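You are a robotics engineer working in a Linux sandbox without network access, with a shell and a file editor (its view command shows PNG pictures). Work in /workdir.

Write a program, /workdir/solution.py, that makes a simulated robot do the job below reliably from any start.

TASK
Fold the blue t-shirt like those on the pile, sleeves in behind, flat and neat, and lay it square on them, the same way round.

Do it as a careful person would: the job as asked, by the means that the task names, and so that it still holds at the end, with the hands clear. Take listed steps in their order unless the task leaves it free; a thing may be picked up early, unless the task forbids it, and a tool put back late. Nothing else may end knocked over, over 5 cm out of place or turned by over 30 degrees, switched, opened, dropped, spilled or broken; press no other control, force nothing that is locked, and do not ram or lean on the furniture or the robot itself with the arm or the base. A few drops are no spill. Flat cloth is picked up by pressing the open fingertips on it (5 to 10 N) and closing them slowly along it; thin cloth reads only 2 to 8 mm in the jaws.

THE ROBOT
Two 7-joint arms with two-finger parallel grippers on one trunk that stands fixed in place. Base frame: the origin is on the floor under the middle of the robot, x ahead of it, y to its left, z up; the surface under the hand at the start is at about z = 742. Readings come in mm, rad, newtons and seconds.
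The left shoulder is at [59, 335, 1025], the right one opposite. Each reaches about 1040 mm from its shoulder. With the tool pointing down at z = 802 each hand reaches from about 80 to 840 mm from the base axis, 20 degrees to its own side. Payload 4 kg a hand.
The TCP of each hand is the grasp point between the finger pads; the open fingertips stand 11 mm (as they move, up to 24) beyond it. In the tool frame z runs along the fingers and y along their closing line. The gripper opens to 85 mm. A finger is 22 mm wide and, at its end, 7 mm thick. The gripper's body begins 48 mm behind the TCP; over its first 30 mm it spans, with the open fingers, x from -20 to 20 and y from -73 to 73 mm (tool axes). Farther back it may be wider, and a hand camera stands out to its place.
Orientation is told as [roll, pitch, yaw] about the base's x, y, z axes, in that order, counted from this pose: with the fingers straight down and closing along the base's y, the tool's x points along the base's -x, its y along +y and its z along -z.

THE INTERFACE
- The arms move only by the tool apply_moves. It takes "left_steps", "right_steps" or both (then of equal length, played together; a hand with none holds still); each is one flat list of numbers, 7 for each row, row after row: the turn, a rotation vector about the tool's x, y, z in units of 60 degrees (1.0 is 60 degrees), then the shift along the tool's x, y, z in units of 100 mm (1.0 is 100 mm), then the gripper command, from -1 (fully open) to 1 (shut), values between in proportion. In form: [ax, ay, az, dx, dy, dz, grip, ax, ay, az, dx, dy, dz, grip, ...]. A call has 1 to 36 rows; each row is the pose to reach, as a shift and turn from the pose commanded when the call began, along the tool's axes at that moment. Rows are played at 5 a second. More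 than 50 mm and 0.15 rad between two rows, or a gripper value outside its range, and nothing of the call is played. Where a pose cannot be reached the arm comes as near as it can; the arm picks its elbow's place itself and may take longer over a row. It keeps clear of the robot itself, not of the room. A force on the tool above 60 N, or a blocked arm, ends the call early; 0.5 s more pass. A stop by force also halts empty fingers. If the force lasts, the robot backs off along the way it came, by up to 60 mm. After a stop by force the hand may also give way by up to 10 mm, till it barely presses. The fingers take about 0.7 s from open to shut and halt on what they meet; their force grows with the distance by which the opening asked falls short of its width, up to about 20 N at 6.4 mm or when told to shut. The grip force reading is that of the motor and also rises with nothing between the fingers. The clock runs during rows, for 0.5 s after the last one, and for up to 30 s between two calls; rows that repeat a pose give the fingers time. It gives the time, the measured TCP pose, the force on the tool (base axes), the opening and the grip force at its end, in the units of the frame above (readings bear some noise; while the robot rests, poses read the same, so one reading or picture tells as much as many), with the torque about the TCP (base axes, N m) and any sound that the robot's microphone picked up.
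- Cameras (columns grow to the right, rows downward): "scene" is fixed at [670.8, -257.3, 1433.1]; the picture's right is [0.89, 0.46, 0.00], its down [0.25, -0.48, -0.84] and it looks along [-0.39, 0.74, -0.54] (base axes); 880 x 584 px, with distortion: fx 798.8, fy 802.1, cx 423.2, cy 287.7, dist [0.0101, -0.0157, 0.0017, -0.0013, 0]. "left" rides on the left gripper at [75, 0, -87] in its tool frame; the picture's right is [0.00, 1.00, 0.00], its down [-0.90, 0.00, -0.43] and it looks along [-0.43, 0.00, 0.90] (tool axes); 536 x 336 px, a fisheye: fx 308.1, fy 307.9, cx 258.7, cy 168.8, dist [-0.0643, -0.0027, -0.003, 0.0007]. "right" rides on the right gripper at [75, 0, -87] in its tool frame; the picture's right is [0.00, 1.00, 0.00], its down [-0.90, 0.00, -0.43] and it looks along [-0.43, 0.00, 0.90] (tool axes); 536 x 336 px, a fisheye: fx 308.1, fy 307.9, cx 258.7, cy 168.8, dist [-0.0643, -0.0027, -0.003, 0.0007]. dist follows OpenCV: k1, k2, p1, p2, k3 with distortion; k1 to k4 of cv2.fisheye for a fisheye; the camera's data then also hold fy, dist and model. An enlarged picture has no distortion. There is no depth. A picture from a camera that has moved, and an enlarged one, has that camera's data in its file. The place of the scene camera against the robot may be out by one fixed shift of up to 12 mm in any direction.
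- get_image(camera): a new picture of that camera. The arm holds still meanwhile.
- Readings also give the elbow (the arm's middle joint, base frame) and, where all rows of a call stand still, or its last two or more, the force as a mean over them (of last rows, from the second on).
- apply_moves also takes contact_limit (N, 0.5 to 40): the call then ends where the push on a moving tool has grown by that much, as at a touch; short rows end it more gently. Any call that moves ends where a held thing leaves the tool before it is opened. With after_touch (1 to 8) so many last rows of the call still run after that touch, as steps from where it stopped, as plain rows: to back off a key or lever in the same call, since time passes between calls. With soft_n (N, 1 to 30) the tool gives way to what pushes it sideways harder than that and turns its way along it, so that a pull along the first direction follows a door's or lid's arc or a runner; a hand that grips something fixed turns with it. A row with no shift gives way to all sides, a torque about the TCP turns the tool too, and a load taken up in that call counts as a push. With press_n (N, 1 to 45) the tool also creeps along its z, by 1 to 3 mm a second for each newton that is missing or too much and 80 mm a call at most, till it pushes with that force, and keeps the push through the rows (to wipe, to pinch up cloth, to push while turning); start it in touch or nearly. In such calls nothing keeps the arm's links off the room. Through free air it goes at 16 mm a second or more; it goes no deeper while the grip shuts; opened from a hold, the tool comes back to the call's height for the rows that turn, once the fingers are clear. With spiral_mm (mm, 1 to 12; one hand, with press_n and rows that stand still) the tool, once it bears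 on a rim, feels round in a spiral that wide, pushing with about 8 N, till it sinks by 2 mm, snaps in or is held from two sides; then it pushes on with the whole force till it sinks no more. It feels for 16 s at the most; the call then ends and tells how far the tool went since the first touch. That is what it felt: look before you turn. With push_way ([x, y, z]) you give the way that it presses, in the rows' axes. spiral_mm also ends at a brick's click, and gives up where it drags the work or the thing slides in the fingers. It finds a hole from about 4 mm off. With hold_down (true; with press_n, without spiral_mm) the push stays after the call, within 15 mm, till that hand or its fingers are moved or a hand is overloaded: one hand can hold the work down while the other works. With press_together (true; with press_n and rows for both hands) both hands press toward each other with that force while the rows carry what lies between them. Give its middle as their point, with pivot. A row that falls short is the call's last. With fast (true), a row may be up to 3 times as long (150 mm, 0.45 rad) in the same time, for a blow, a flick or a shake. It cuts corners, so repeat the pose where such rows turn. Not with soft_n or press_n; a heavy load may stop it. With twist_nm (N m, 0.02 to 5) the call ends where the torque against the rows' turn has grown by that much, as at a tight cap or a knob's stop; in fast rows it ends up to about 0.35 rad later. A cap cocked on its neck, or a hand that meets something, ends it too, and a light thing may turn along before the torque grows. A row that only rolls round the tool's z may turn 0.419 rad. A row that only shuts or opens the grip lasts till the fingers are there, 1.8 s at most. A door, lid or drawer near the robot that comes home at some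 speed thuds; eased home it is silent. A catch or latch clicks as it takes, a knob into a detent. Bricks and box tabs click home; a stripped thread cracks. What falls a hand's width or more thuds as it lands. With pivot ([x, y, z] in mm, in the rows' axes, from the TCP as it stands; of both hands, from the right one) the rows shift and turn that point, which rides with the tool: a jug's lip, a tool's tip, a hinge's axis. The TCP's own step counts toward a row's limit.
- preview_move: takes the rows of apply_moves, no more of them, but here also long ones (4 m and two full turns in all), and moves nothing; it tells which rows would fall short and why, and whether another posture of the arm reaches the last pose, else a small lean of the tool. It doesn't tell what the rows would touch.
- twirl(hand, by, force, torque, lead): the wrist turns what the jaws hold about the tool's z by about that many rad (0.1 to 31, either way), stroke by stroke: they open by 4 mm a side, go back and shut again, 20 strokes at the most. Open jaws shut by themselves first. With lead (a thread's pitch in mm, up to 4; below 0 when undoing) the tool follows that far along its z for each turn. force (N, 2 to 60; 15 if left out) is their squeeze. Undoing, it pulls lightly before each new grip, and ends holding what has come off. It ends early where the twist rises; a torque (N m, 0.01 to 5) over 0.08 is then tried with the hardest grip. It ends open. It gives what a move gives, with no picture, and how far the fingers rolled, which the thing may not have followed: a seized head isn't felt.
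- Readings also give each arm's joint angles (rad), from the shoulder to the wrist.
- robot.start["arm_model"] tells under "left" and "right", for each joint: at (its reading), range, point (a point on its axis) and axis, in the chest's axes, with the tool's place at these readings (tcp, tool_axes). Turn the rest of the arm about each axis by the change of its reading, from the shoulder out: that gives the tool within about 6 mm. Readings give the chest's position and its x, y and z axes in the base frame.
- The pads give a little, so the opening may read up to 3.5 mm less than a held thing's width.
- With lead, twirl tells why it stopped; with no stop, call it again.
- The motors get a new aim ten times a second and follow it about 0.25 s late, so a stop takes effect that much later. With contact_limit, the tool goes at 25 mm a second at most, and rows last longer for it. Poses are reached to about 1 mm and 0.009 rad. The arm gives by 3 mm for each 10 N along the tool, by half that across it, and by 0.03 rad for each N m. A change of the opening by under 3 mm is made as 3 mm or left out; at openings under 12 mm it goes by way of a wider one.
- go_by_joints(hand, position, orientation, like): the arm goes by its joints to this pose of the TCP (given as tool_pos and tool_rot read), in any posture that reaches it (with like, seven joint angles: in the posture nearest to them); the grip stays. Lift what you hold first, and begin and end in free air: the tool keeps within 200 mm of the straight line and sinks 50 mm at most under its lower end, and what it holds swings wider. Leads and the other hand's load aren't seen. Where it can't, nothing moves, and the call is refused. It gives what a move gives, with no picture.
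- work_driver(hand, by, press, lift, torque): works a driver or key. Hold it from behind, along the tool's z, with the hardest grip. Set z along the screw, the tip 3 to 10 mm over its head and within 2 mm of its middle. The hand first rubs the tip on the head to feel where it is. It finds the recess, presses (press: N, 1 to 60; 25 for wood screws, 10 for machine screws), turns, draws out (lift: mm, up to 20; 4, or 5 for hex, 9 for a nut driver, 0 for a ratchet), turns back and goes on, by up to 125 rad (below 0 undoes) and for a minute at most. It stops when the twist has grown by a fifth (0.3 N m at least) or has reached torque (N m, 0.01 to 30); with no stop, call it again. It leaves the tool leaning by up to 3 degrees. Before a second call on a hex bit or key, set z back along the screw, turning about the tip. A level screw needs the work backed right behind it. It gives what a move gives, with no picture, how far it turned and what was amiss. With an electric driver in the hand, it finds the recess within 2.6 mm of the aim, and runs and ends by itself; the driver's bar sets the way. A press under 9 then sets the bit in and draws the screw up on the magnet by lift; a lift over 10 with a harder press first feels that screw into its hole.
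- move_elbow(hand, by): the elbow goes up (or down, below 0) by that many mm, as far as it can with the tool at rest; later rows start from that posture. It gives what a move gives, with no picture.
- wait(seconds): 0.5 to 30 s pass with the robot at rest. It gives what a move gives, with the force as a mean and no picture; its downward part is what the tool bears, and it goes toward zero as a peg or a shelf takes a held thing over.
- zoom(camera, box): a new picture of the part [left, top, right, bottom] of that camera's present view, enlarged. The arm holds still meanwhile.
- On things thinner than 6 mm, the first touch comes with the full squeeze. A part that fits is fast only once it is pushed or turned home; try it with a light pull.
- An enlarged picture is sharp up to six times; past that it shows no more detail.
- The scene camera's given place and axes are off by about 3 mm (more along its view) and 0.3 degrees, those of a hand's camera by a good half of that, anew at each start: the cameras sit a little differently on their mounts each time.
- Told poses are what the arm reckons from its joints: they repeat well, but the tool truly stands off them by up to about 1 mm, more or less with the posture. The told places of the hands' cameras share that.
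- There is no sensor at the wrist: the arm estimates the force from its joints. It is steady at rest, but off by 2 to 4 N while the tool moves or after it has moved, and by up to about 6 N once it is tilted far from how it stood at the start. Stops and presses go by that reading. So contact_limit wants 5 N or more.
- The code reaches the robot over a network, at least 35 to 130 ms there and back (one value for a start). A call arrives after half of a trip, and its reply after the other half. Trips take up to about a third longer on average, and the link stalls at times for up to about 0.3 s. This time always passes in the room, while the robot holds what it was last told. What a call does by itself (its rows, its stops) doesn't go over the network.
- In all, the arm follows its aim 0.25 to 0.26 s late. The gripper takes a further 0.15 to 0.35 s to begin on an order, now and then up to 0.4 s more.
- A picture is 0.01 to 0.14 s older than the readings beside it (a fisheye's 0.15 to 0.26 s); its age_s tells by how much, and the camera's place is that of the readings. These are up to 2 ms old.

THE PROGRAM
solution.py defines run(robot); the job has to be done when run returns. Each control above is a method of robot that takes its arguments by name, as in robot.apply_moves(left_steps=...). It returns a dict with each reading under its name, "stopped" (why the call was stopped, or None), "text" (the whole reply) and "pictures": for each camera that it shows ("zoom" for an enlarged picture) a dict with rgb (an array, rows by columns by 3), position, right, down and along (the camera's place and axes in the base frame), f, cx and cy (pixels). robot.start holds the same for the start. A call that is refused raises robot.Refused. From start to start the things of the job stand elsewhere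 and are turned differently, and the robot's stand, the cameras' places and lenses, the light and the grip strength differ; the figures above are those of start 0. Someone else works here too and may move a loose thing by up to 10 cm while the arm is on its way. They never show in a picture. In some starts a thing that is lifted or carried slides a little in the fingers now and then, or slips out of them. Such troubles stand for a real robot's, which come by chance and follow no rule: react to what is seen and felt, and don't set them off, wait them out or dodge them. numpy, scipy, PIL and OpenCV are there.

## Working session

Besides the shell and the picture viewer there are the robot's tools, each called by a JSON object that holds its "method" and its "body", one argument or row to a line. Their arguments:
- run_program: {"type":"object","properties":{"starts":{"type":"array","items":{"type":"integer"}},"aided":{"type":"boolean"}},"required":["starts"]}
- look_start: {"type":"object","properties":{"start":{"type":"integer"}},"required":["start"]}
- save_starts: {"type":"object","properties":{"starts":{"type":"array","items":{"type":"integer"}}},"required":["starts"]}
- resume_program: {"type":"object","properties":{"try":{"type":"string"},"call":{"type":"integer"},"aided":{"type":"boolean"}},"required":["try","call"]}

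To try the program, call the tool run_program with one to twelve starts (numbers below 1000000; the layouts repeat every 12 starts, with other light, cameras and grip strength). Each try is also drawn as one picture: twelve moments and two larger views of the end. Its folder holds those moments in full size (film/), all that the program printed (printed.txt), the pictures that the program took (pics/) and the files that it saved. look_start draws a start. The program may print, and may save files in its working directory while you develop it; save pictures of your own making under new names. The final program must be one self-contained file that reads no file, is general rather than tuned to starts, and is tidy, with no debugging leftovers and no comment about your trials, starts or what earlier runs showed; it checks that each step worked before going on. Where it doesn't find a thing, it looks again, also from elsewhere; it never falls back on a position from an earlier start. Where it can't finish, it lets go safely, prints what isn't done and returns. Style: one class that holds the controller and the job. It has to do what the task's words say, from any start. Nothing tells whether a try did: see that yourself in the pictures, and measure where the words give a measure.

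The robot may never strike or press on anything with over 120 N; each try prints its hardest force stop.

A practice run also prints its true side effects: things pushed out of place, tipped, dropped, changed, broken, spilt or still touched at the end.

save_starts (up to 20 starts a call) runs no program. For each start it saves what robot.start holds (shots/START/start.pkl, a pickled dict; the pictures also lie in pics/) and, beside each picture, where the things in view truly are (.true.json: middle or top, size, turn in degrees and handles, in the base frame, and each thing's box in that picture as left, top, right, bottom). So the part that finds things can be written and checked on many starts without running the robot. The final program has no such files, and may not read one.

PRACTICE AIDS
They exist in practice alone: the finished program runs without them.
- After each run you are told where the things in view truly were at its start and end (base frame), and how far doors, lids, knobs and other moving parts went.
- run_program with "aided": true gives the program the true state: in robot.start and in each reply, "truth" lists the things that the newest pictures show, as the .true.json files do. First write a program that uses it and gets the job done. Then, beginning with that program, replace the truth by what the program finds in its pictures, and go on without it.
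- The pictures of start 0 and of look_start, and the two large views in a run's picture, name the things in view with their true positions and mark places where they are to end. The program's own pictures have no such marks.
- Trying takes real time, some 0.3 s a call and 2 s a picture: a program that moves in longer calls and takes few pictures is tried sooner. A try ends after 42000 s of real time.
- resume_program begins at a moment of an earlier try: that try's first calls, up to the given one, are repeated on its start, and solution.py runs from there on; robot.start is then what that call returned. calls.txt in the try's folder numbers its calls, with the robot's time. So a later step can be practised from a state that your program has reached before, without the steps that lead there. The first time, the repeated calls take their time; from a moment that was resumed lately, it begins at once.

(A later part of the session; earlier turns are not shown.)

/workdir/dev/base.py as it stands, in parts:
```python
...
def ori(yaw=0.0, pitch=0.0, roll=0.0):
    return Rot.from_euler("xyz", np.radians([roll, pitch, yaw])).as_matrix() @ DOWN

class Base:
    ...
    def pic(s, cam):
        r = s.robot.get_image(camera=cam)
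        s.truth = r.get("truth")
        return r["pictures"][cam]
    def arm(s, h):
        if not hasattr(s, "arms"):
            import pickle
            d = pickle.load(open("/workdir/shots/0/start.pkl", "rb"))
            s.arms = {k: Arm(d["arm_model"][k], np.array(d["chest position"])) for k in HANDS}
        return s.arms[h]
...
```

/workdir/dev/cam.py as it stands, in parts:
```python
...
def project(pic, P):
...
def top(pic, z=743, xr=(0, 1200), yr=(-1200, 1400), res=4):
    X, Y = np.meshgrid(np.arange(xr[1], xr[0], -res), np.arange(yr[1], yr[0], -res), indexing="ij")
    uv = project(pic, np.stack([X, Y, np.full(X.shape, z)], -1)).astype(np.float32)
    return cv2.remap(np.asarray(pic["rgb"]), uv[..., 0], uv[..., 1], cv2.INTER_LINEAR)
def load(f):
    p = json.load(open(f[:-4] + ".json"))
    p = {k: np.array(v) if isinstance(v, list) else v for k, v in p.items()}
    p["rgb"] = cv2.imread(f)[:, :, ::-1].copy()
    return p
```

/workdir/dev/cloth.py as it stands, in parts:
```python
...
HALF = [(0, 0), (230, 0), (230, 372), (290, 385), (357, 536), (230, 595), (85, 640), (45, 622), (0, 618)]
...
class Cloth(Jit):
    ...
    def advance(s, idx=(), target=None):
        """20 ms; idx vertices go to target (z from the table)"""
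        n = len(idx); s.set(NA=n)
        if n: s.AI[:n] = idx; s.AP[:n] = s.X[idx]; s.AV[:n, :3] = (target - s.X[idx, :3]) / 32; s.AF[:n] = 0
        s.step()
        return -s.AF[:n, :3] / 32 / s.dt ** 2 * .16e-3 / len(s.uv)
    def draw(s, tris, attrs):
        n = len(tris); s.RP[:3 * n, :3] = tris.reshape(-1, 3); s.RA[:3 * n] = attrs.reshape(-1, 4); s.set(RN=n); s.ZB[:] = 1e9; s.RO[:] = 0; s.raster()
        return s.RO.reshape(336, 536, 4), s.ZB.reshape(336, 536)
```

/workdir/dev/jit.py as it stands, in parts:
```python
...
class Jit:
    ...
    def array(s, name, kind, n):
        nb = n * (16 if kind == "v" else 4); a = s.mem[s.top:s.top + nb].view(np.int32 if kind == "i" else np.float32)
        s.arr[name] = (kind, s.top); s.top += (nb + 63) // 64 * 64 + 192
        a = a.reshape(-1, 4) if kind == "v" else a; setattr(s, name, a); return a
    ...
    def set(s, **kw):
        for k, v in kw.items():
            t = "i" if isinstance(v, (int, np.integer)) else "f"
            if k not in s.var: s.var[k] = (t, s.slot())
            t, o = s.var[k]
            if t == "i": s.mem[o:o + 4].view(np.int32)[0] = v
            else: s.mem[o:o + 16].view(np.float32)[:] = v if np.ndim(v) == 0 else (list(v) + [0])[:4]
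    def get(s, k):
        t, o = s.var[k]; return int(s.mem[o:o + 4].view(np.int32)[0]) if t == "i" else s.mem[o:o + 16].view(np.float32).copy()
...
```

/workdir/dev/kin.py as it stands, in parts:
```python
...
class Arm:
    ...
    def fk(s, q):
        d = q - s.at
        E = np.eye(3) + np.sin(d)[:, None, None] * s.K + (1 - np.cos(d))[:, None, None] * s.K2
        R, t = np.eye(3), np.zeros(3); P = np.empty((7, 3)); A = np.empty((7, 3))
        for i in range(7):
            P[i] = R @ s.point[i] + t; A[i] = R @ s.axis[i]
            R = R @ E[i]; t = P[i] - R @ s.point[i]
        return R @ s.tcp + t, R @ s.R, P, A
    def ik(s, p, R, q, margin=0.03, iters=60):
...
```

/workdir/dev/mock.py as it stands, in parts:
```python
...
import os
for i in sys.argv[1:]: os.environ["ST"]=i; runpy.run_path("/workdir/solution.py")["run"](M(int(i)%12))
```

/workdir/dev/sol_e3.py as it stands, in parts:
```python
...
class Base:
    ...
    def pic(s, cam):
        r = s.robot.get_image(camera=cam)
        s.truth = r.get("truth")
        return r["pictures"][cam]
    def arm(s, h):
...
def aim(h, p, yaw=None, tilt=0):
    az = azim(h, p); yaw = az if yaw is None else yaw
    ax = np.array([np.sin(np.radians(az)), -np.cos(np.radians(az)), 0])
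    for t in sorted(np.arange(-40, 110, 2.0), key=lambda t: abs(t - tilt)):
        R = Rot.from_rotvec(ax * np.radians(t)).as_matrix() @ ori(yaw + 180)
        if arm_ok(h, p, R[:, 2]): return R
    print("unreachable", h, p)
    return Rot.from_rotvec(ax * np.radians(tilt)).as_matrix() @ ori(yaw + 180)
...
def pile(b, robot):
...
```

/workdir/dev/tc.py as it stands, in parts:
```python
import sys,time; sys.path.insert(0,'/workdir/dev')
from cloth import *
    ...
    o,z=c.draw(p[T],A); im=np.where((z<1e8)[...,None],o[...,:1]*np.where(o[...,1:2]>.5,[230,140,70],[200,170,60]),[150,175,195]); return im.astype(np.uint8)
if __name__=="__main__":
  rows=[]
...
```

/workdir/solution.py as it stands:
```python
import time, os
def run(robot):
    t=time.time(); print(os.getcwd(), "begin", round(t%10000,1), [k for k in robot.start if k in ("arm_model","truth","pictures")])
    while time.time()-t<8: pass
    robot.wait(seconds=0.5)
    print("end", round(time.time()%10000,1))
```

View /workdir/v/a.png

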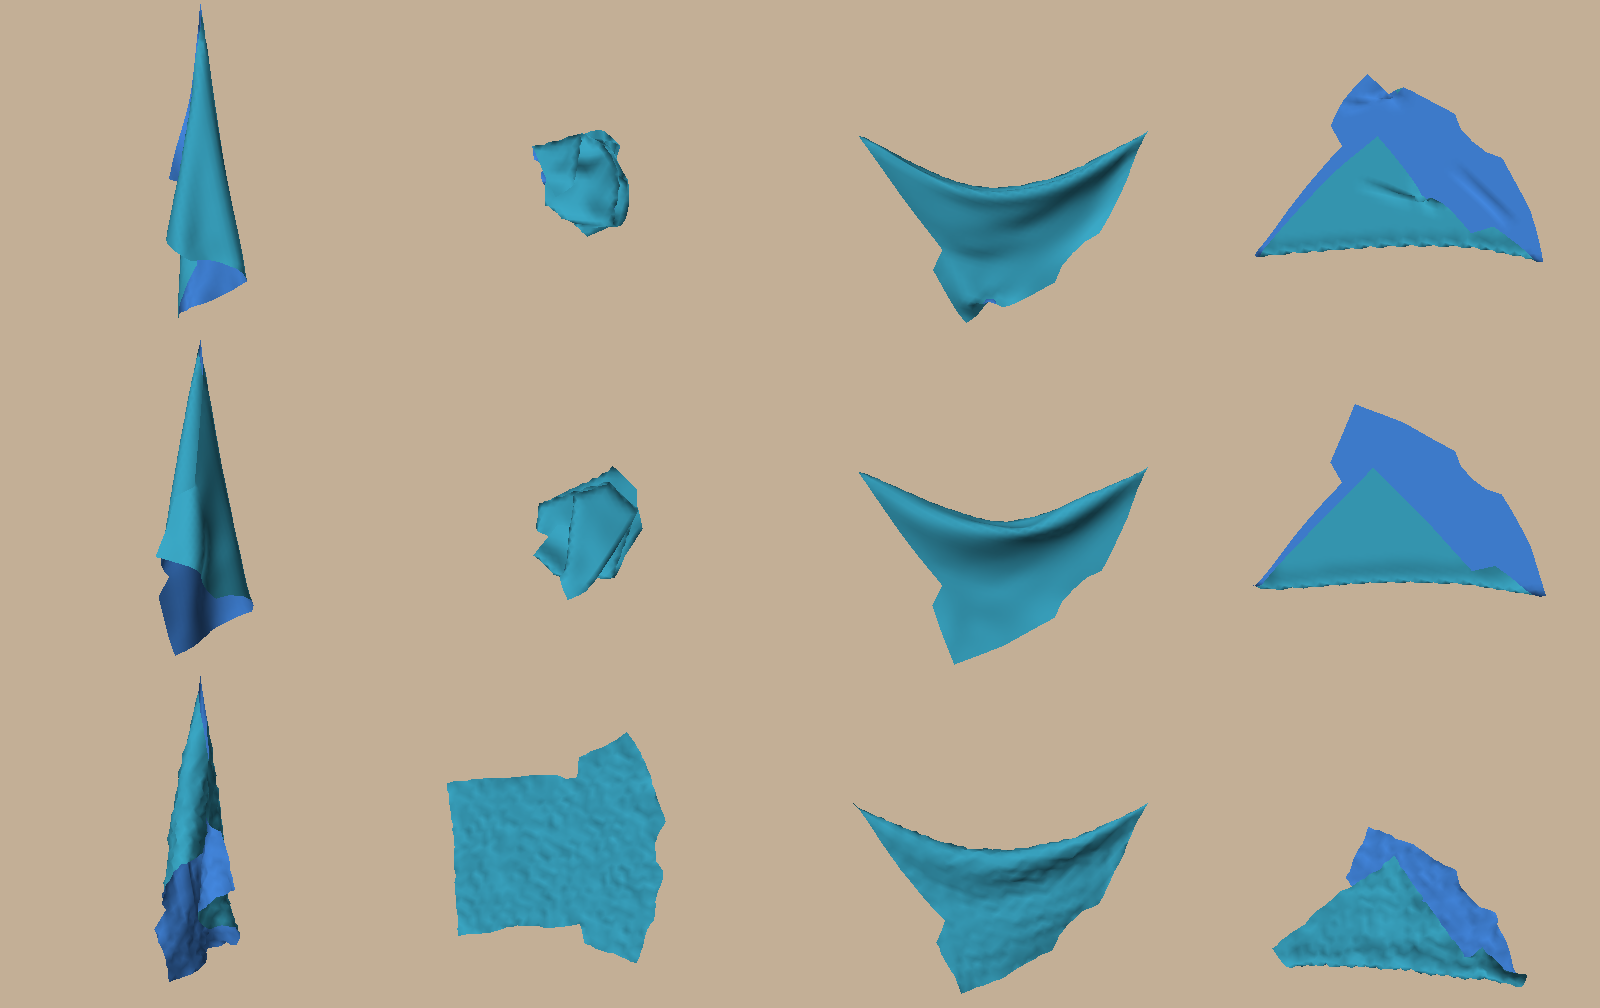

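```bash
cd /workdir; python3 - <<'E'
import sys,pickle,json; sys.path.insert(0,'dev')
from cam import *
d=pickle.load(open('shots/7/start.pkl','rb')); print({k:(v if k!='rgb' else 0) for k,v in d['pictures']['left'].items()}); print(list(d))
print(open('shots/7/pics/000_right.true.json').read()[:900].replace('\n','').replace('  ',''))
a=cv2.imread('runs/006_start7/pics/049_right.png'); b=cv2.imread('runs/006_start19/pics/035_right.png')
import glob
fs=sorted(glob.glob('runs/006_start8/pics/*.png')); print([f[-12:-4] for f in fs])
p=load([f for f in fs if 'zoom' in f][0]); t=top(p,781,(200,720),(-600,-80),1)[:,:,::-1]
im=np.zeros((672,1072,3),np.uint8); im[:336,:536]=a; im[336:,:536]=b; im[:520,540:1060]=t; cv2.imwrite('v/a.png',im)
E
grep -m2 "folded" runs/006_start8/log.txt | cut -c1-500; grep -h "reach" runs/006_start*/log.txt | head -3 | cut -c150-500
```

```text
{'position': array([ 359.8,  147.4, 1150.2]), 'right': array([ 2.1e-03,  1.0e+00, -5.0e-04]), 'down': array([ 0.9019, -0.0015,  0.432 ]), 'along': array([ 0.432 , -0.0014, -0.9019]), 'f': 308.1, 'cx': 258.7, 'cy': 168.8, 'fy': 307.9, 'dist': array([-0.0643, -0.0027, -0.003 ,  0.0007]), 'model': 'fisheye', 'age_s': 0.22, 'rgb': 0}
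['stopped', 'text', 'time', 'left_tool_pos', 'left_tool_rot', 'left_wrist_force', 'left_torque', 'left_width', 'left_finger_force', 'left_joint angles', 'left_elbow', 'right_tool_pos', 'right_tool_rot', 'right_wrist_force', 'right_torque', 'right_width', 'right_finger_force', 'right_joint angles', 'right_elbow', 'chest position', 'chest axes', 'pictures', 'arm_model']
{"time_s": 0.0, "things": [{"name": "blue t-shirt", "centre": [421.0, -10.0, 783.0], "corners": [[563.0, -18.0, 744.0], [432.0, 110.0, 749.0], [284.0, 38.0, 755.0], [403.0, -122.0, 771.0]], "top_z": 883.0, "own_corners": [[287.0, 40.0, 744.0], [422.0, 9.0, 743.0], [332.0, -83.0, 745.0], [356.0, 72.0, 743.0]], "lies_open": 0.13, "neck": [561.0, -25.0, 751.0], "box": [363, -51, 541, 169]}, {"name": "folded blue t-shirt", "centre": [518.0, -572.0, 771.0], "size": [286.0, 372.0, 20.0], "yaw": -72.0, "tilt": 0, "foot_top_z": [762.0, 781.0], "box": [-33, -37, 177, 258]}, {"name": "folded blue t-shirt", "centre": [522.0, -581.0, 751.0], "size": [286.0, 372.0, 20.0], "yaw": -74.0, "tilt": 0, "foot_top_z": [738.0, 764.0], "box": [43, -32, 167, 173]}]}
['000_left', '00_right', '00_scene', '005_left', '06_right', '08_right', '009_zoom', '026_left', '27_right', '033_left', '34_right', '036_left', '37_right']
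[{'name': 'folded blue t-shirt', 'centre': [462.0, -347.0, 771.0], 'size': [286.0, 372.0, 20.0], 'yaw': -84.0, 'tilt': 0, 'foot_top_z': [762.0, 781.0]}, {'name': 'folded blue t-shirt', 'centre': [467.0, -349.0, 751.0], 'size': [286.0, 372.0, 20.0], 'yaw': -87.0, 'tilt': 0, 'foot_top_z': [738.0, 764.0]}]
45.6 g0.2 None [('left hand out of reach, approached as far as the arm can', 'row 5 (row 5: joint 4 at its end (1 is at the shoulder); short by 16.0 mm and 0.0 rad)'), ('right hand out of reach, approached as far as the arm can', 'row 5 (row 5: joint 4 at its end (1 is at the shoulder); short by 15.0 mm and 0.0 rad)')]
.8 g29.2 None [('left hand out of reach, approached as far as the arm can', 'row 2 (row 2: joint 4, 6 at its end (1 is at the shoulder); short by 27.0 mm and 0.0 rad)'), ('right hand out of reach, approached as far as the arm can', 'row 2 (row 2: joint 4, 6 at its end (1 is at the shoulder); short by 32.0 mm and 0.0 rad)')]
8 g29.0 None [('left hand out of reach, approached as far as the arm can', 'row 1 (row 1: joint 4, 6 at its end (1 is at the shoulder); short by 78.0 mm and 0.0 rad)'), ('right hand out of reach, approached as far as the arm can', 'row 1 (row 1: joint 4, 6 at its end (1 is at the shoulder); short by 75.0 mm and 0.0 rad)')]
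```

View /workdir/v/a.png

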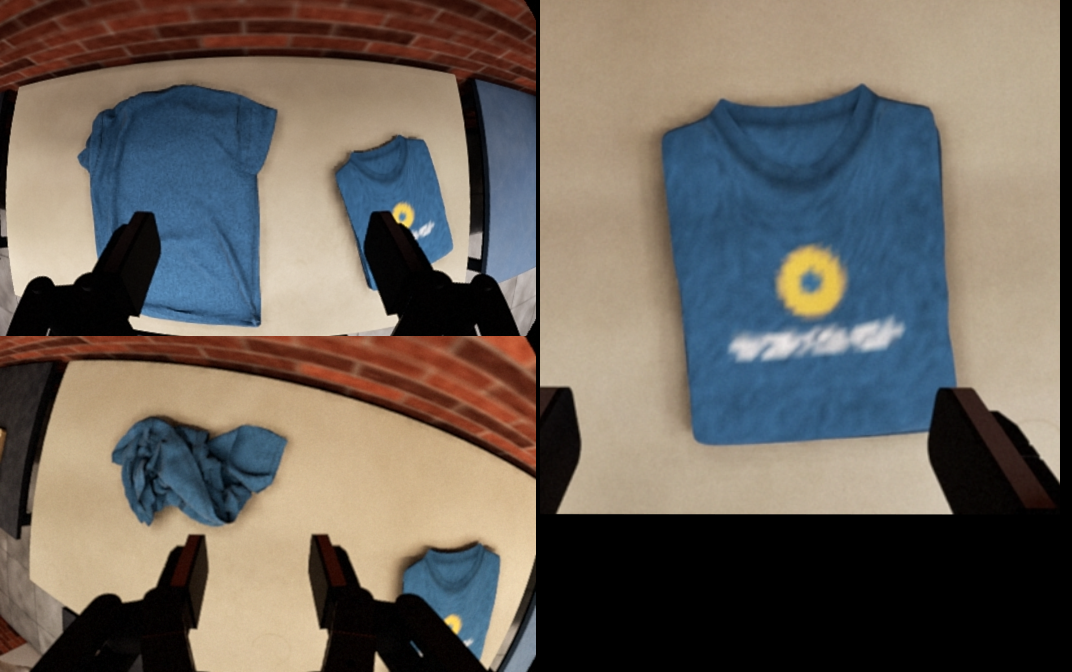

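```bash
cd /workdir; cat > dev/sim.py <<'E'
"""local stand-in for the robot: python3 dev/sim.py START... [k=v]"""
import sys, os, pickle, json, time, runpy, numpy as np, cv2
sys.path.insert(0, '/workdir/dev')
from scipy.spatial.transform import Rotation as Rot
from kin import Arm
from cloth import Cloth, HALF
from cam import project
cv2.setNumThreads(1)
D = np.diag([-1., 1, -1]); HS = ("left", "right"); TZ = 742.
LAY = [(-300,225,530,30,-83,573,462),(-1160,180,437,-744,-100,438,-415),(-650,180,428,-248,-84,411,185),(-250,225,549,146,-110,512,587),(-850,270,626,-512,-110,495,-110),(-250,230,579,155,-91,557,566),(-700,330,556,-334,-88,585,144),(-860,180,518,-572,-72,421,-10),(-650,180,462,-347,-84,454,178),(-1160,280,553,-707,-90,598,-402),(-700,330,631,-270,-91,620,142),(-250,235,564,156,-83,528,592)]
PILE = np.array([(-136,-175),(136,-175),(136,153),(88,161),(72,175),(0,163),(-72,175),(-88,161),(-136,153)], float)
def ext(w): return 11 + np.sqrt(57.15 ** 2 - (w / 2 - 5) ** 2) - 43.4
def segd(a, b, c, d):
    t = np.linspace(0, 1, 9)[:, None]; return np.linalg.norm((a + t * (b - a))[:, None] - (c + t * (d - c))[None], axis=2).min()
def paint(u, v):
    r = np.hypot(u, v); return np.where(((r < 36) & (r > 11))[..., None], [225, 195, 70], np.where(((abs(u) < 88) & (abs(v + 58) < 11) & (np.sin(u / 3.2) > -.5))[..., None], [200, 200, 210], [50, 95, 138]))
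class Sim:
    class Refused(Exception): pass
    def __init__(s, n, slip=0., move=0., pics=1, **kw):
        s.n = n; s.rng = rng = np.random.default_rng(n); s.slip, s.move, s.save = slip, move, pics
        s.d = d = pickle.load(open(f'/workdir/shots/{n % 12}/start.pkl', 'rb')); y0, x0, px, py, yaw, hx, hy = LAY[n % 12]
        s.lo, s.hi = np.array([x0, y0]), np.array([x0 + 750, y0 + 1500]); s.pile = np.array([px, py, np.radians(yaw + 90)]); s.pile0 = s.pile.copy()
        s.c = c = Cloth(**{"KB": float(rng.choice([4000, 7000, 11000])), "KD": 8., **kw}); c.set(TLO=[*s.lo, 0.], THI=[*s.hi, 0.])
        s.arm = {h: Arm(d["arm_model"][h], np.array(d["chest position"])) for h in HS}
        s.q = {h: np.array(d[h + "_joint angles"]) for h in HS}; s.cmd = {h: s.arm[h].fk(s.q[h])[:2] for h in HS}
        s.p = {h: s.cmd[h][0].copy() for h in HS}; s.R = {h: s.cmd[h][1] for h in HS}; s.w = {h: 85. for h in HS}; s.wc = dict(s.w); s.F = {h: np.zeros(3) for h in HS}; s.Fc = {h: 0. for h in HS}
        s.att = {h: None for h in HS}; s.err = {h: np.zeros(3) for h in HS}; s.t = s.awake = 0.; s.still = 0; s.k = 0; s.warned = {}; s.maxF = 0; s.film = []
        s.camerr = {h: (rng.normal(0, 1.2, 3), Rot.from_rotvec(rng.normal(0, .002, 3)).as_matrix()) for h in HS}
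        s.heap(hx, hy); s.sync_pile(); s.start = s.read(); s.start["arm_model"] = d["arm_model"]; s.start["pictures"] = {}
        s.fing = {85: cv2.imread('/workdir/runs/006_start7/pics/049_right.png'), 45: cv2.imread('/workdir/runs/006_start19/pics/035_right.png')}
        for k, im in s.fing.items():
            m = (im.astype(int).sum(2) < 95) & (np.arange(336)[:, None] > 195) & (abs(np.arange(536) - 263) < (np.arange(336)[:, None] - 195) * 1.2 + 135) & (abs(np.arange(536) - 263) > (95 if k == 85 else 40))
            s.fing[k] = cv2.morphologyEx(cv2.morphologyEx(m.astype(np.uint8), cv2.MORPH_OPEN, np.ones((5, 5))), cv2.MORPH_CLOSE, np.ones((15, 15))) > 0
    def heap(s, hx, hy):
        c, rng = s.c, s.rng; f = f'/workdir/sim/heap{s.n % 40}.npy'
        if not os.path.exists(f):
            r = np.random.default_rng(s.n % 40); c.set(TLO=[-3e3, -3e3, 0], THI=[3e3, 3e3, 0]); c.X[:, :2] = c.uv * [r.choice([-1, 1]), 1]; c.X[:, 2] = 2
            for rep in range(2):
                i = [int(r.integers(len(c.uv)))]
                for to, T in (([0, 0, 800], 2.5), ([*r.normal(0, 40, 2), 130], 1.3)):
                    a = c.X[i, :3].copy()
                    for j in range(int(T * 50)): c.advance(i, a + (to - a) * (j + 1) / int(T * 50))
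                for j in range(50): c.advance()
            np.save(f, c.X[:, :3]); c.set(TLO=[*s.lo, 0.], THI=[*s.hi, 0.])
        X = np.load(f); X[:, :2] -= (X.min(0) + X.max(0))[:2] / 2; c.X[:, :3] = Rot.from_rotvec([0, 0, rng.uniform(0, 6.3)]).apply(X) + [hx, max(hy, s.pile[1] + 350), 0]; c.V[:] = 0
    def sync_pile(s, old=None):
        a = s.pile[2]; s.c.set(BC=[*(s.pile if old is None else old)[:2], 0.], BU=[np.cos(a), np.sin(a), 0], BV=[-np.sin(a), np.cos(a), 0], BL=178., BWD=140., BD=[0., 0, 0] if old is None else [*(s.pile - old)[:2] / 32, 0])
    def local(s, P):
        a = s.pile[2]; return (np.asarray(P)[..., :2] - s.pile[:2]) @ np.array([[np.cos(a), -np.sin(a)], [np.sin(a), np.cos(a)]])
    def warn(s, k, *a):
        if s.t - s.warned.get(k, -9) > 5: print(f"!! {s.t:.1f} {k}", *a)
        s.warned[k] = s.t
    def tick(s, goal):
        c = s.c; X = c.X[:, :3] + [0, 0, TZ]; idx, tgt, own = [], [], []; old = s.pile.copy(); near = False
        for h in HS:
            p, R = goal[h]; p = p + s.err[h]; w0 = s.w[h]; w = s.w[h] = w0 + np.clip(s.wc[h] - w0, -2.4, 2.4); s.Fc[h] = 0
            for sg in (-1, 1):
                tip = p + ext(w) * R[:, 2] + sg * (w / 2 + 3) * R[:, 1]; low = tip[2] - 11 * abs(R[2, 0]); l = s.local(tip); pen = np.array([182, 143]) + 5 - abs(l); floor = TZ
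                if low < TZ + 40 and pen.min() > 0:
                    if pen.min() < 12 and low < TZ + 33:
                        k = np.argmin(pen); n = np.zeros(2); n[k] = -np.sign(l[k]); m = (l[0] * n[1] - l[1] * n[0]); f = pen[k] / (1 + m * m / 130 ** 2); a = s.pile[2]
                        s.pile = s.pile + [*(np.array([[np.cos(a), -np.sin(a)], [np.sin(a), np.cos(a)]]) @ n * f), m * f / 130 ** 2]
                    else: floor = TZ + 40
                elif pen.min() > 0: floor = TZ + 40
                if low < floor + 30 and (tip[:2] > s.lo).all() and (tip[:2] < s.hi).all():
                    floor += min(6, .5 * (np.abs(X[:, :2] - tip[:2]).max(1) < 11).sum()) * (s.att[h] is None); s.Fc[h] = max(s.Fc[h], (floor - low) / .3)
            s.maxF = max(s.maxF, s.Fc[h]); p = p + [0, 0, s.Fc[h] * .3]; s.p[h], s.R[h] = p, R; tip = p + ext(w) * R[:, 2]
            if w < w0 and s.att[h] is None and w0 > 8 and s.wc[h] < 8:
                L = (X - tip) @ R; m = (abs(L[:, 0]) < 14) & (abs(L[:, 1]) < w0 / 2 + 4) & (L[:, 2] < 12) & (L[:, 2] > -40)
                if s.Fc[h] < .5: m &= L[:, 2] < -5
                i = np.flatnonzero(m)[:60]
                if len(i): s.att[h] = (i, L[i], w0, c.uv[i].mean(0)); s.warned.pop("x", 0)
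                else: s.att[h] = (i, L[i], w0, None)
            if s.att[h] is not None and len(s.att[h][0]) and tip[2] > 900 and s.rng.random() < s.slip / 50:
                print(f"!! {s.t:.1f} slip", h); s.att[h] = (np.zeros(0, int), np.zeros((0, 3)), 0, None); s.lost = h
            if s.att[h] is not None and w > w0 and w > 9: s.att[h] = None
            if s.att[h] is not None and len(s.att[h][0]):
                i, L, wa, _ = s.att[h]; f = min(1, max(w, 5) / wa); M = L.copy(); M[:, 1] *= f; M[:, 2] = np.minimum(L[:, 2], -2) - (1 - f) * np.maximum(0, abs(L[:, 1]).max() - abs(L[:, 1]))
                idx += list(i); T = tip + M @ R.T - [0, 0, TZ]; T[:, 2] = np.maximum(T[:, 2], 2); tgt += list(T); own += [h] * len(i)
        if (old != s.pile).any(): near = (abs(s.local(X)) < [195, 155]).all(1).any()
        s.sync_pile(old); tgt = np.array(tgt).reshape(-1, 3)
        if near or len(idx) and abs(tgt - c.X[idx, :3]).max() > .02: s.still = 0
        if s.still < 25:
            f = c.advance(idx, tgt); s.awake += .02; s.still = s.still + 1 if np.percentile(abs(c.V[:, :3]), 99) < 25 else 0
            for h in HS: s.F[h] = .7 * s.F[h] + .3 * 1.5 * f[np.array(own) == h].sum(0) if h in own else np.zeros(3)
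            if c.X[:, 2].min() < -730: s.warn("floor")
        s.t += .02
    def frames(s, h, q):
        p, R, P, A = s.arm[h].fk(q); w = p - 310 * R[:, 2]; sh = np.array([60, 330 * (1 if h == "left" else -1), 1025.]); el = P[3] + A[3] * ((w - P[3]) @ A[3])
        return [(sh, el, 50), (el, w, 45), (w, p - 130 * R[:, 2], 45), (p + R @ [0, -40, -70], p + R @ [0, 40, -70], 30), (p + R @ [0, 0, -100], p + R @ [80, 0, -95], 25), (p - 50 * R[:, 2], p + 10 * R[:, 2], 22)]
    def check(s):
        A, B = (s.frames(h, s.q[h]) for h in HS); d = min((segd(*a[:2], *b[:2]) - a[2] - b[2], i, j) for i, a in enumerate(A) for j, b in enumerate(B))
        if d[0] < 25: s.warn("arms close", np.round(d), [np.round(s.p[h]) for h in HS])
        for h, C in zip(HS, (A, B)):
            if min(min(a[2], b[2]) - r for a, b, r in C[1:5]) < TZ + 3: s.warn("arm low", h, np.round(s.p[h]))
            if s.p[h][0] > s.hi[0] - 10: s.warn("wall", h)
    def read(s, stopped=None):
        r = {"stopped": stopped, "time": round(s.t, 2), "text": "", "chest position": s.d["chest position"], "chest axes": s.d["chest axes"]}
        for h in HS:
            held = s.att[h] is not None and len(s.att[h][0]); n = 1 + (held and np.ptp(s.c.uv[s.att[h][0]], axis=0).max() > 70)
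            r.update({h + "_tool_pos": list(s.p[h]), h + "_tool_rot": list(Rot.from_matrix(s.R[h] @ D).as_euler("xyz")), h + "_width": round(max(s.w[h], 2.6 * n if held else 0), 1), h + "_finger_force": 20. * (s.w[h] < 3),
                      h + "_wrist_force": list(s.F[h] + [0, 0, s.Fc[h]] + s.rng.normal(0, .8, 3)), h + "_joint angles": list(s.q[h])})
        return r
    def follow(s, h, p, R):
        g = s.q[h].copy(); g[2] *= .9; q, n = s.arm[h].ik(p, R, g, margin=0.0)
        if n > .01: s.warn("unreach", h, np.round(p), round(n, 3), np.round(q, 2))
        elif abs(q - s.q[h]).max() > .8: s.warn("jump", h, np.round(p), np.round(s.q[h], 2), np.round(q, 2))
        return q, n
    def apply_moves(s, left_steps=None, right_steps=None, fast=False, contact_limit=None):
        rows = {h: np.array(r).reshape(-1, 7) for h, r in zip(HS, (left_steps, right_steps)) if r is not None}; n = len(next(iter(rows.values()))); base = dict(s.cmd); stop = None; extra = {}; s.lost = None
        for h, r in rows.items():
            assert len(r) == n <= 36 and abs(r[:, 6]).max() <= 1
            assert np.linalg.norm(np.diff(np.vstack([[0, 0, 0], r[:, 3:6]]), axis=0), axis=1).max() <= (1.5 if fast else .5)
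            Q = Rot.from_rotvec(np.vstack([[0, 0, 0], r[:, :3]]) * np.pi / 3); assert (Q[:-1].inv() * Q[1:]).magnitude().max() <= (.45 if fast else .15)
            s.err[h] = s.err[h] * 0
        F0 = dict(s.Fc)
        for k in range(n):
            prev = dict(s.cmd); T = .2; wc = {}
            for h, r in rows.items():
                p, R = base[h]; p, R = p + R @ r[k, 3:6] * 100, R @ Rot.from_rotvec(r[k, :3] * np.pi / 3).as_matrix(); q, e = s.follow(h, p, R)
                if e > .02: extra[h + " hand out of reach, approached as far as the arm can"] = "row"; p, R = s.arm[h].fk(q)[:2]
                T = max(T, abs(q - s.q[h]).max() / .9); s.q[h] = q; s.cmd[h] = (p, R); wc[h] = (1 - r[k, 6]) * 42.5; d = np.linalg.norm(p - prev[h][0])
                if contact_limit: T = max(T, d / 25)
                if d < 1.2 and abs(wc[h] - s.wc[h]) > 1: T = max(T, 1.2)
                s.wc[h] = wc[h]
            m = int(round(T / .02)); rv = {h: Rot.from_matrix(prev[h][1].T @ s.cmd[h][1]).as_rotvec() for h in HS}
            RR = {h: prev[h][1] @ Rot.from_rotvec(np.outer(np.arange(1, m + 1) / m, rv[h])).as_matrix() for h in HS}
            for j in range(m):
                g = {h: (prev[h][0] + (s.cmd[h][0] - prev[h][0]) * (j + 1) / m, RR[h][j]) for h in HS}; s.smooth(g)
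                if max(s.Fc.values()) > 60 or contact_limit and max(s.Fc[h] - F0[h] for h in rows) > contact_limit: stop = "force" if max(s.Fc.values()) > 60 else "contact"
                if s.lost: stop = "held thing left the tool"
                if stop: s.cmd = dict(s.flt) if stop != "held thing left the tool" else g; break
            if k % 2 == 0 or k == n - 1: s.check()
            if stop or extra: break
        for j in range(30): s.smooth(s.cmd)
        if stop == "force": s.warn("FORCE STOP", [np.round(s.p[h]) for h in HS])
        s.snap(); return {**s.read(stop), **extra}
    def smooth(s, g):
        if not hasattr(s, "flt"): s.flt = dict(g)
        s.flt = {h: (s.flt[h][0] + .2 * (g[h][0] - s.flt[h][0]), g[h][1]) for h in HS}; s.tick(s.flt)
    def go_by_joints(s, hand, position, orientation, like=None):
        p, R = np.array(position), Rot.from_euler("xyz", orientation).as_matrix() @ D; q, n = s.arm[hand].ik(p, R, like)
        if n > .01: print("!! refused jump", hand, position); raise s.Refused("unreachable")
        s.t += 2 + abs(q - s.q[hand]).max() * 2; s.q[hand] = q; s.cmd[hand] = (p, R); s.flt = dict(s.cmd); s.smooth(s.cmd); s.check(); return s.read()
    def wait(s, seconds):
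        for j in range(int(seconds * 50)): s.smooth(s.cmd)
        return s.read()
    def geometry(s):
        c = s.c; X = c.X[:, :3] + [0, 0, TZ]; T = c.tri; n = np.cross(X[T[:, 1]] - X[T[:, 0]], X[T[:, 2]] - X[T[:, 0]]); vn = np.zeros_like(X)
        for k in range(3): np.add.at(vn, T[:, k], n)
        vn /= np.linalg.norm(vn, axis=1)[:, None] + 1e-9; A = np.zeros((len(T), 3, 4)); A[..., 0] = (.4 + .65 * abs(vn @ [-.3, .3, .9]))[T]; A[..., 1:3] = (c.uv - [0, 450])[T]
        a = s.pile[2]; P = s.pile[:2] + PILE[:, ::-1] @ np.array([[np.cos(a), np.sin(a)], [-np.sin(a), np.cos(a)]]); tr, at = [], []
        for i in range(len(P)):
            for f0, f1 in ((0, .25), (.25, .5), (.5, .75), (.75, 1)):
                u, v = (P[i] + f * (P[i - 1] - P[i]) for f in (f0, f1)); m = s.pile[:2]; um, vm = (u + m) / 2, (v + m) / 2
                for t in ((u, v, um), (v, vm, um), (um, vm, m)): tr.append([[*x, 781] for x in t]); at.append([[.97, s.local(x)[1], s.local(x)[0] + 15, 1] for x in t])
                tr += [[[*u, 781], [*v, 781], [*u, 744]], [[*v, 744], [*v, 781], [*u, 744]]]; at += [[[.35, 0, 0, 0]] * 3] * 2
        return X[T], n, A, np.array(tr), np.array(at, float)
    def shade(s, o): return o[..., :1] * np.where(o[..., 3:] > .5, paint(o[..., 1], o[..., 2]), [50, 95, 138])
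    def get_image(s, camera):
        h = camera; R = s.R[h]; pic = {k: v for k, v in s.d["pictures"]["left"].items() if k != "rgb"}
        dn, al = np.array([-.9019, 0, -.432]), np.array([-.432, 0, .9019]); pic.update(position=s.p[h] + R @ [75, 0, -87], right=R[:, 1], down=R @ dn, along=R @ al)
        e, E = s.camerr[h]; true = dict(pic, position=pic["position"] + R @ e, **{k: R @ E @ R.T @ pic[k] for k in ("right", "down", "along")})
        if not hasattr(s, "rays"):
            u, v = np.meshgrid((np.arange(536) - pic["cx"]) / pic["f"], (np.arange(336) - pic["cy"]) / pic["fy"]); r = np.hypot(u, v) + 1e-9; t = r.copy(); k = pic["dist"]
            for _ in range(12): t = r / (1 + t ** 2 * (k[0] + t ** 2 * (k[1] + t ** 2 * (k[2] + t ** 2 * k[3]))))
            s.rays = np.stack([u / r * np.sin(t), v / r * np.sin(t), np.cos(t)], -1).astype(np.float32)
        d = s.rays @ np.array([true["right"], true["down"], true["along"]], np.float32); C = true["position"]; t = (TZ - C[2]) / np.minimum(d[..., 2], -1e-4); x, y = C[0] + t * d[..., 0], C[1] + t * d[..., 1]
        im = np.full((336, 536, 3), 120, np.float32); inx = x > s.lo[0]; im[inx & (y > s.lo[1]) & (y < s.hi[1])] = (200, 180, 150); im[inx & (y < s.lo[1] - 50)] = (95, 115, 150); im[inx & (y > s.hi[1] + 50)] = (50, 48, 48); im[x > s.hi[0]] = (110, 50, 35)
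        W, n, A, tr, at = s.geometry(); A[..., 3] = (np.einsum("ij,ij->i", n, C - W[:, 0]) > 0)[:, None]; W = np.r_[W, tr]; A = np.r_[A, at]
        uv = project(true, W); ok = (uv > -5000).all((1, 2)); o, z = s.c.draw(np.concatenate([uv, np.linalg.norm(W - C, axis=2)[..., None]], 2)[ok], A[ok]); m = z < 1e8; im[m] = s.shade(o[m])
        for k, (a, b, r) in enumerate(s.frames(HS[h == "left"], s.q[HS[h == "left"]])):
            for P in a + np.linspace(0, 1, 14)[:, None] * (b - a):
                u = project(true, P)
                if u[0] > -5000: cv2.circle(im, (int(u[0]), int(u[1])), int(300 * r / np.linalg.norm(P - C)), (190, 180, 180) if k < 3 else (12, 10, 10), -1)
        im[s.fing[85 if s.w[h] > 65 else 45]] = (10, 7, 7); im = cv2.GaussianBlur(im, (0, 0), .8) + s.rng.standard_normal(im.shape, np.float32) * 3
        pic["rgb"] = np.clip(im, 0, 255).astype(np.uint8); s.k += 1
        if s.save > 1: cv2.imwrite(f"{s.k:03d}_{h}.png", pic["rgb"][..., ::-1])
        if s.move and s.k == 2 and s.rng.random() < s.move:
            dxy = s.rng.normal(0, 40, 2)
            if s.rng.random() < .5: s.c.X[:, :2] += [dxy[0], abs(dxy[1])]
            else: s.pile[:2] += [dxy[0], -abs(dxy[1])]; s.pile0 = s.pile.copy()
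        s.snap(True); return {**s.read(), "pictures": {h: pic}}
    def snap(s, force=False):
        if not s.save or s.film and s.film[-1][0] > s.awake - (.5 if force else 2.5): return
        W, n, A, tr, at = s.geometry(); A[..., 3] = (n[:, 2] > 0)[:, None]; back = A[..., 3] < .5; W = np.r_[W, tr]; A[..., 0] *= np.where(back, 1.25, 1); A = np.r_[A, at]; yc = s.lo[1] + 750 + np.clip(-(s.lo[1] + 750), -150, 150)
        f = lambda W: np.stack([180 - (W[..., 1] - yc) / 4, 200 - (W[..., 0] - s.lo[0]) / 4 - (W[..., 2] - TZ) / 16, -W[..., 2]], -1)
        o, z = s.c.draw(f(W), A); im = np.where((z < 1e8)[..., None], s.shade(o), [200, 180, 150])[:212, :360].clip(0, 255).astype(np.uint8)[..., ::-1].copy()
        cv2.rectangle(im, *(tuple(f(np.array([*p, TZ]))[:2].astype(int).tolist()) for p in (s.lo, s.hi)), (0, 0, 0))
        for h, col in zip(HS, ((0, 0, 255), (0, 160, 0))): cv2.circle(im, tuple(f(s.p[h])[:2].astype(int).tolist()), 4, col, -1 if s.w[h] < 9 else 1)
        cv2.putText(im, f"{s.t:.0f}", (2, 26), 0, .5, (0, 0, 0)); s.film.append((s.awake, im))
    def verdict(s):
        c = s.c; L = s.local(c.X[:, :2]); lo, hi = L.min(0), L.max(0); neck = L[c.key[4]]; T = c.tri; X = c.X[:, :3]; chest = np.linalg.norm(c.uv[T].mean(1) - [0, 450], axis=1) < 110
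        up = np.cross(X[T[:, 1]] - X[T[:, 0]], X[T[:, 2]] - X[T[:, 0]])[chest, 2]; dp = s.pile - s.pile0; e = np.r_[-186 - lo[0], hi[0] - 186, -143 - lo[1], hi[1] - 143]
        ok = e.max() < 15 and e.min() > -25 and (up > 0).mean() > .95 and abs(neck[1]) < 25 and neck[0] > 130 and np.hypot(*dp[:2]) < 50
        return f"RESULT {s.n} {'OK' if ok else 'bad'} t={s.t:.0f} awake={s.awake:.0f} over(near,far,right,left)={np.round(e).astype(int).tolist()} neck={np.round(neck).astype(int).tolist()} up={(up > 0).mean():.2f} top={X[:, 2].max():.0f} pile={np.hypot(*dp[:2]):.0f}/{np.degrees(dp[2]):.0f} maxF={s.maxF:.0f} KB={c.get('KB')[0]:.0f}"
if __name__ == "__main__":
    import traceback
    kw = dict((a.split("=")[0], a.split("=")[1]) for a in sys.argv[1:] if "=" in a); prog = runpy.run_path(kw.pop("prog", "/workdir/solution.py")); kw = {k: float(v) for k, v in kw.items()}; out = sys.stdout
    for n in [int(a) for a in sys.argv[1:] if "=" not in a]:
        d = f"/workdir/sim/{n}"; os.system(f"rm -rf {d}; mkdir -p {d}"); os.chdir(d); sys.stdout = open("out.txt", "w", buffering=1); t = time.time(); s = Sim(n, **kw)
        try: prog["run"](s)
        except Exception: print("!! " + traceback.format_exc())
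        s.snap(True); v = s.verdict(); print(v); sys.stdout = out; print(v, f"wall={time.time() - t:.0f}", "warn:", sorted(s.warned), "EXC" if "Traceback" in open("out.txt").read() else "", flush=True)
        ims = [f[1] for f in s.film]
        for k in range(0, len(ims), 30):
            part = ims[k:k + 30]; part += [part[0] * 0] * (-len(part) % 5); cv2.imwrite(f"film{k // 30}.png", np.vstack([np.hstack(part[i:i + 5]) for i in range(0, len(part), 5)]))
E
mkdir -p sim; python3 - <<'E'
import sys; sys.path.insert(0,'dev')
from sim import *
t=time.time(); s=Sim(7); print(time.time()-t)
from base import ori
for h,p,a in (("left",[473,220,1293],18),("right",[527,-220,1370],32)):
    s.go_by_joints(h,p,list(Rot.from_matrix(ori(180,a)@D).as_euler("xyz")),[0.3,0.15,0,0.9,0,1.7,0])
t=time.time(); ims=[s.get_image(h)["pictures"][h]["rgb"][...,::-1] for h in HS]; print(time.time()-t)
cv2.imwrite('v/a.png',np.hstack(ims+[cv2.resize(s.film[0][1],(570,336))]))
E
```

```text
3.285946846008301
0.14093565940856934
```

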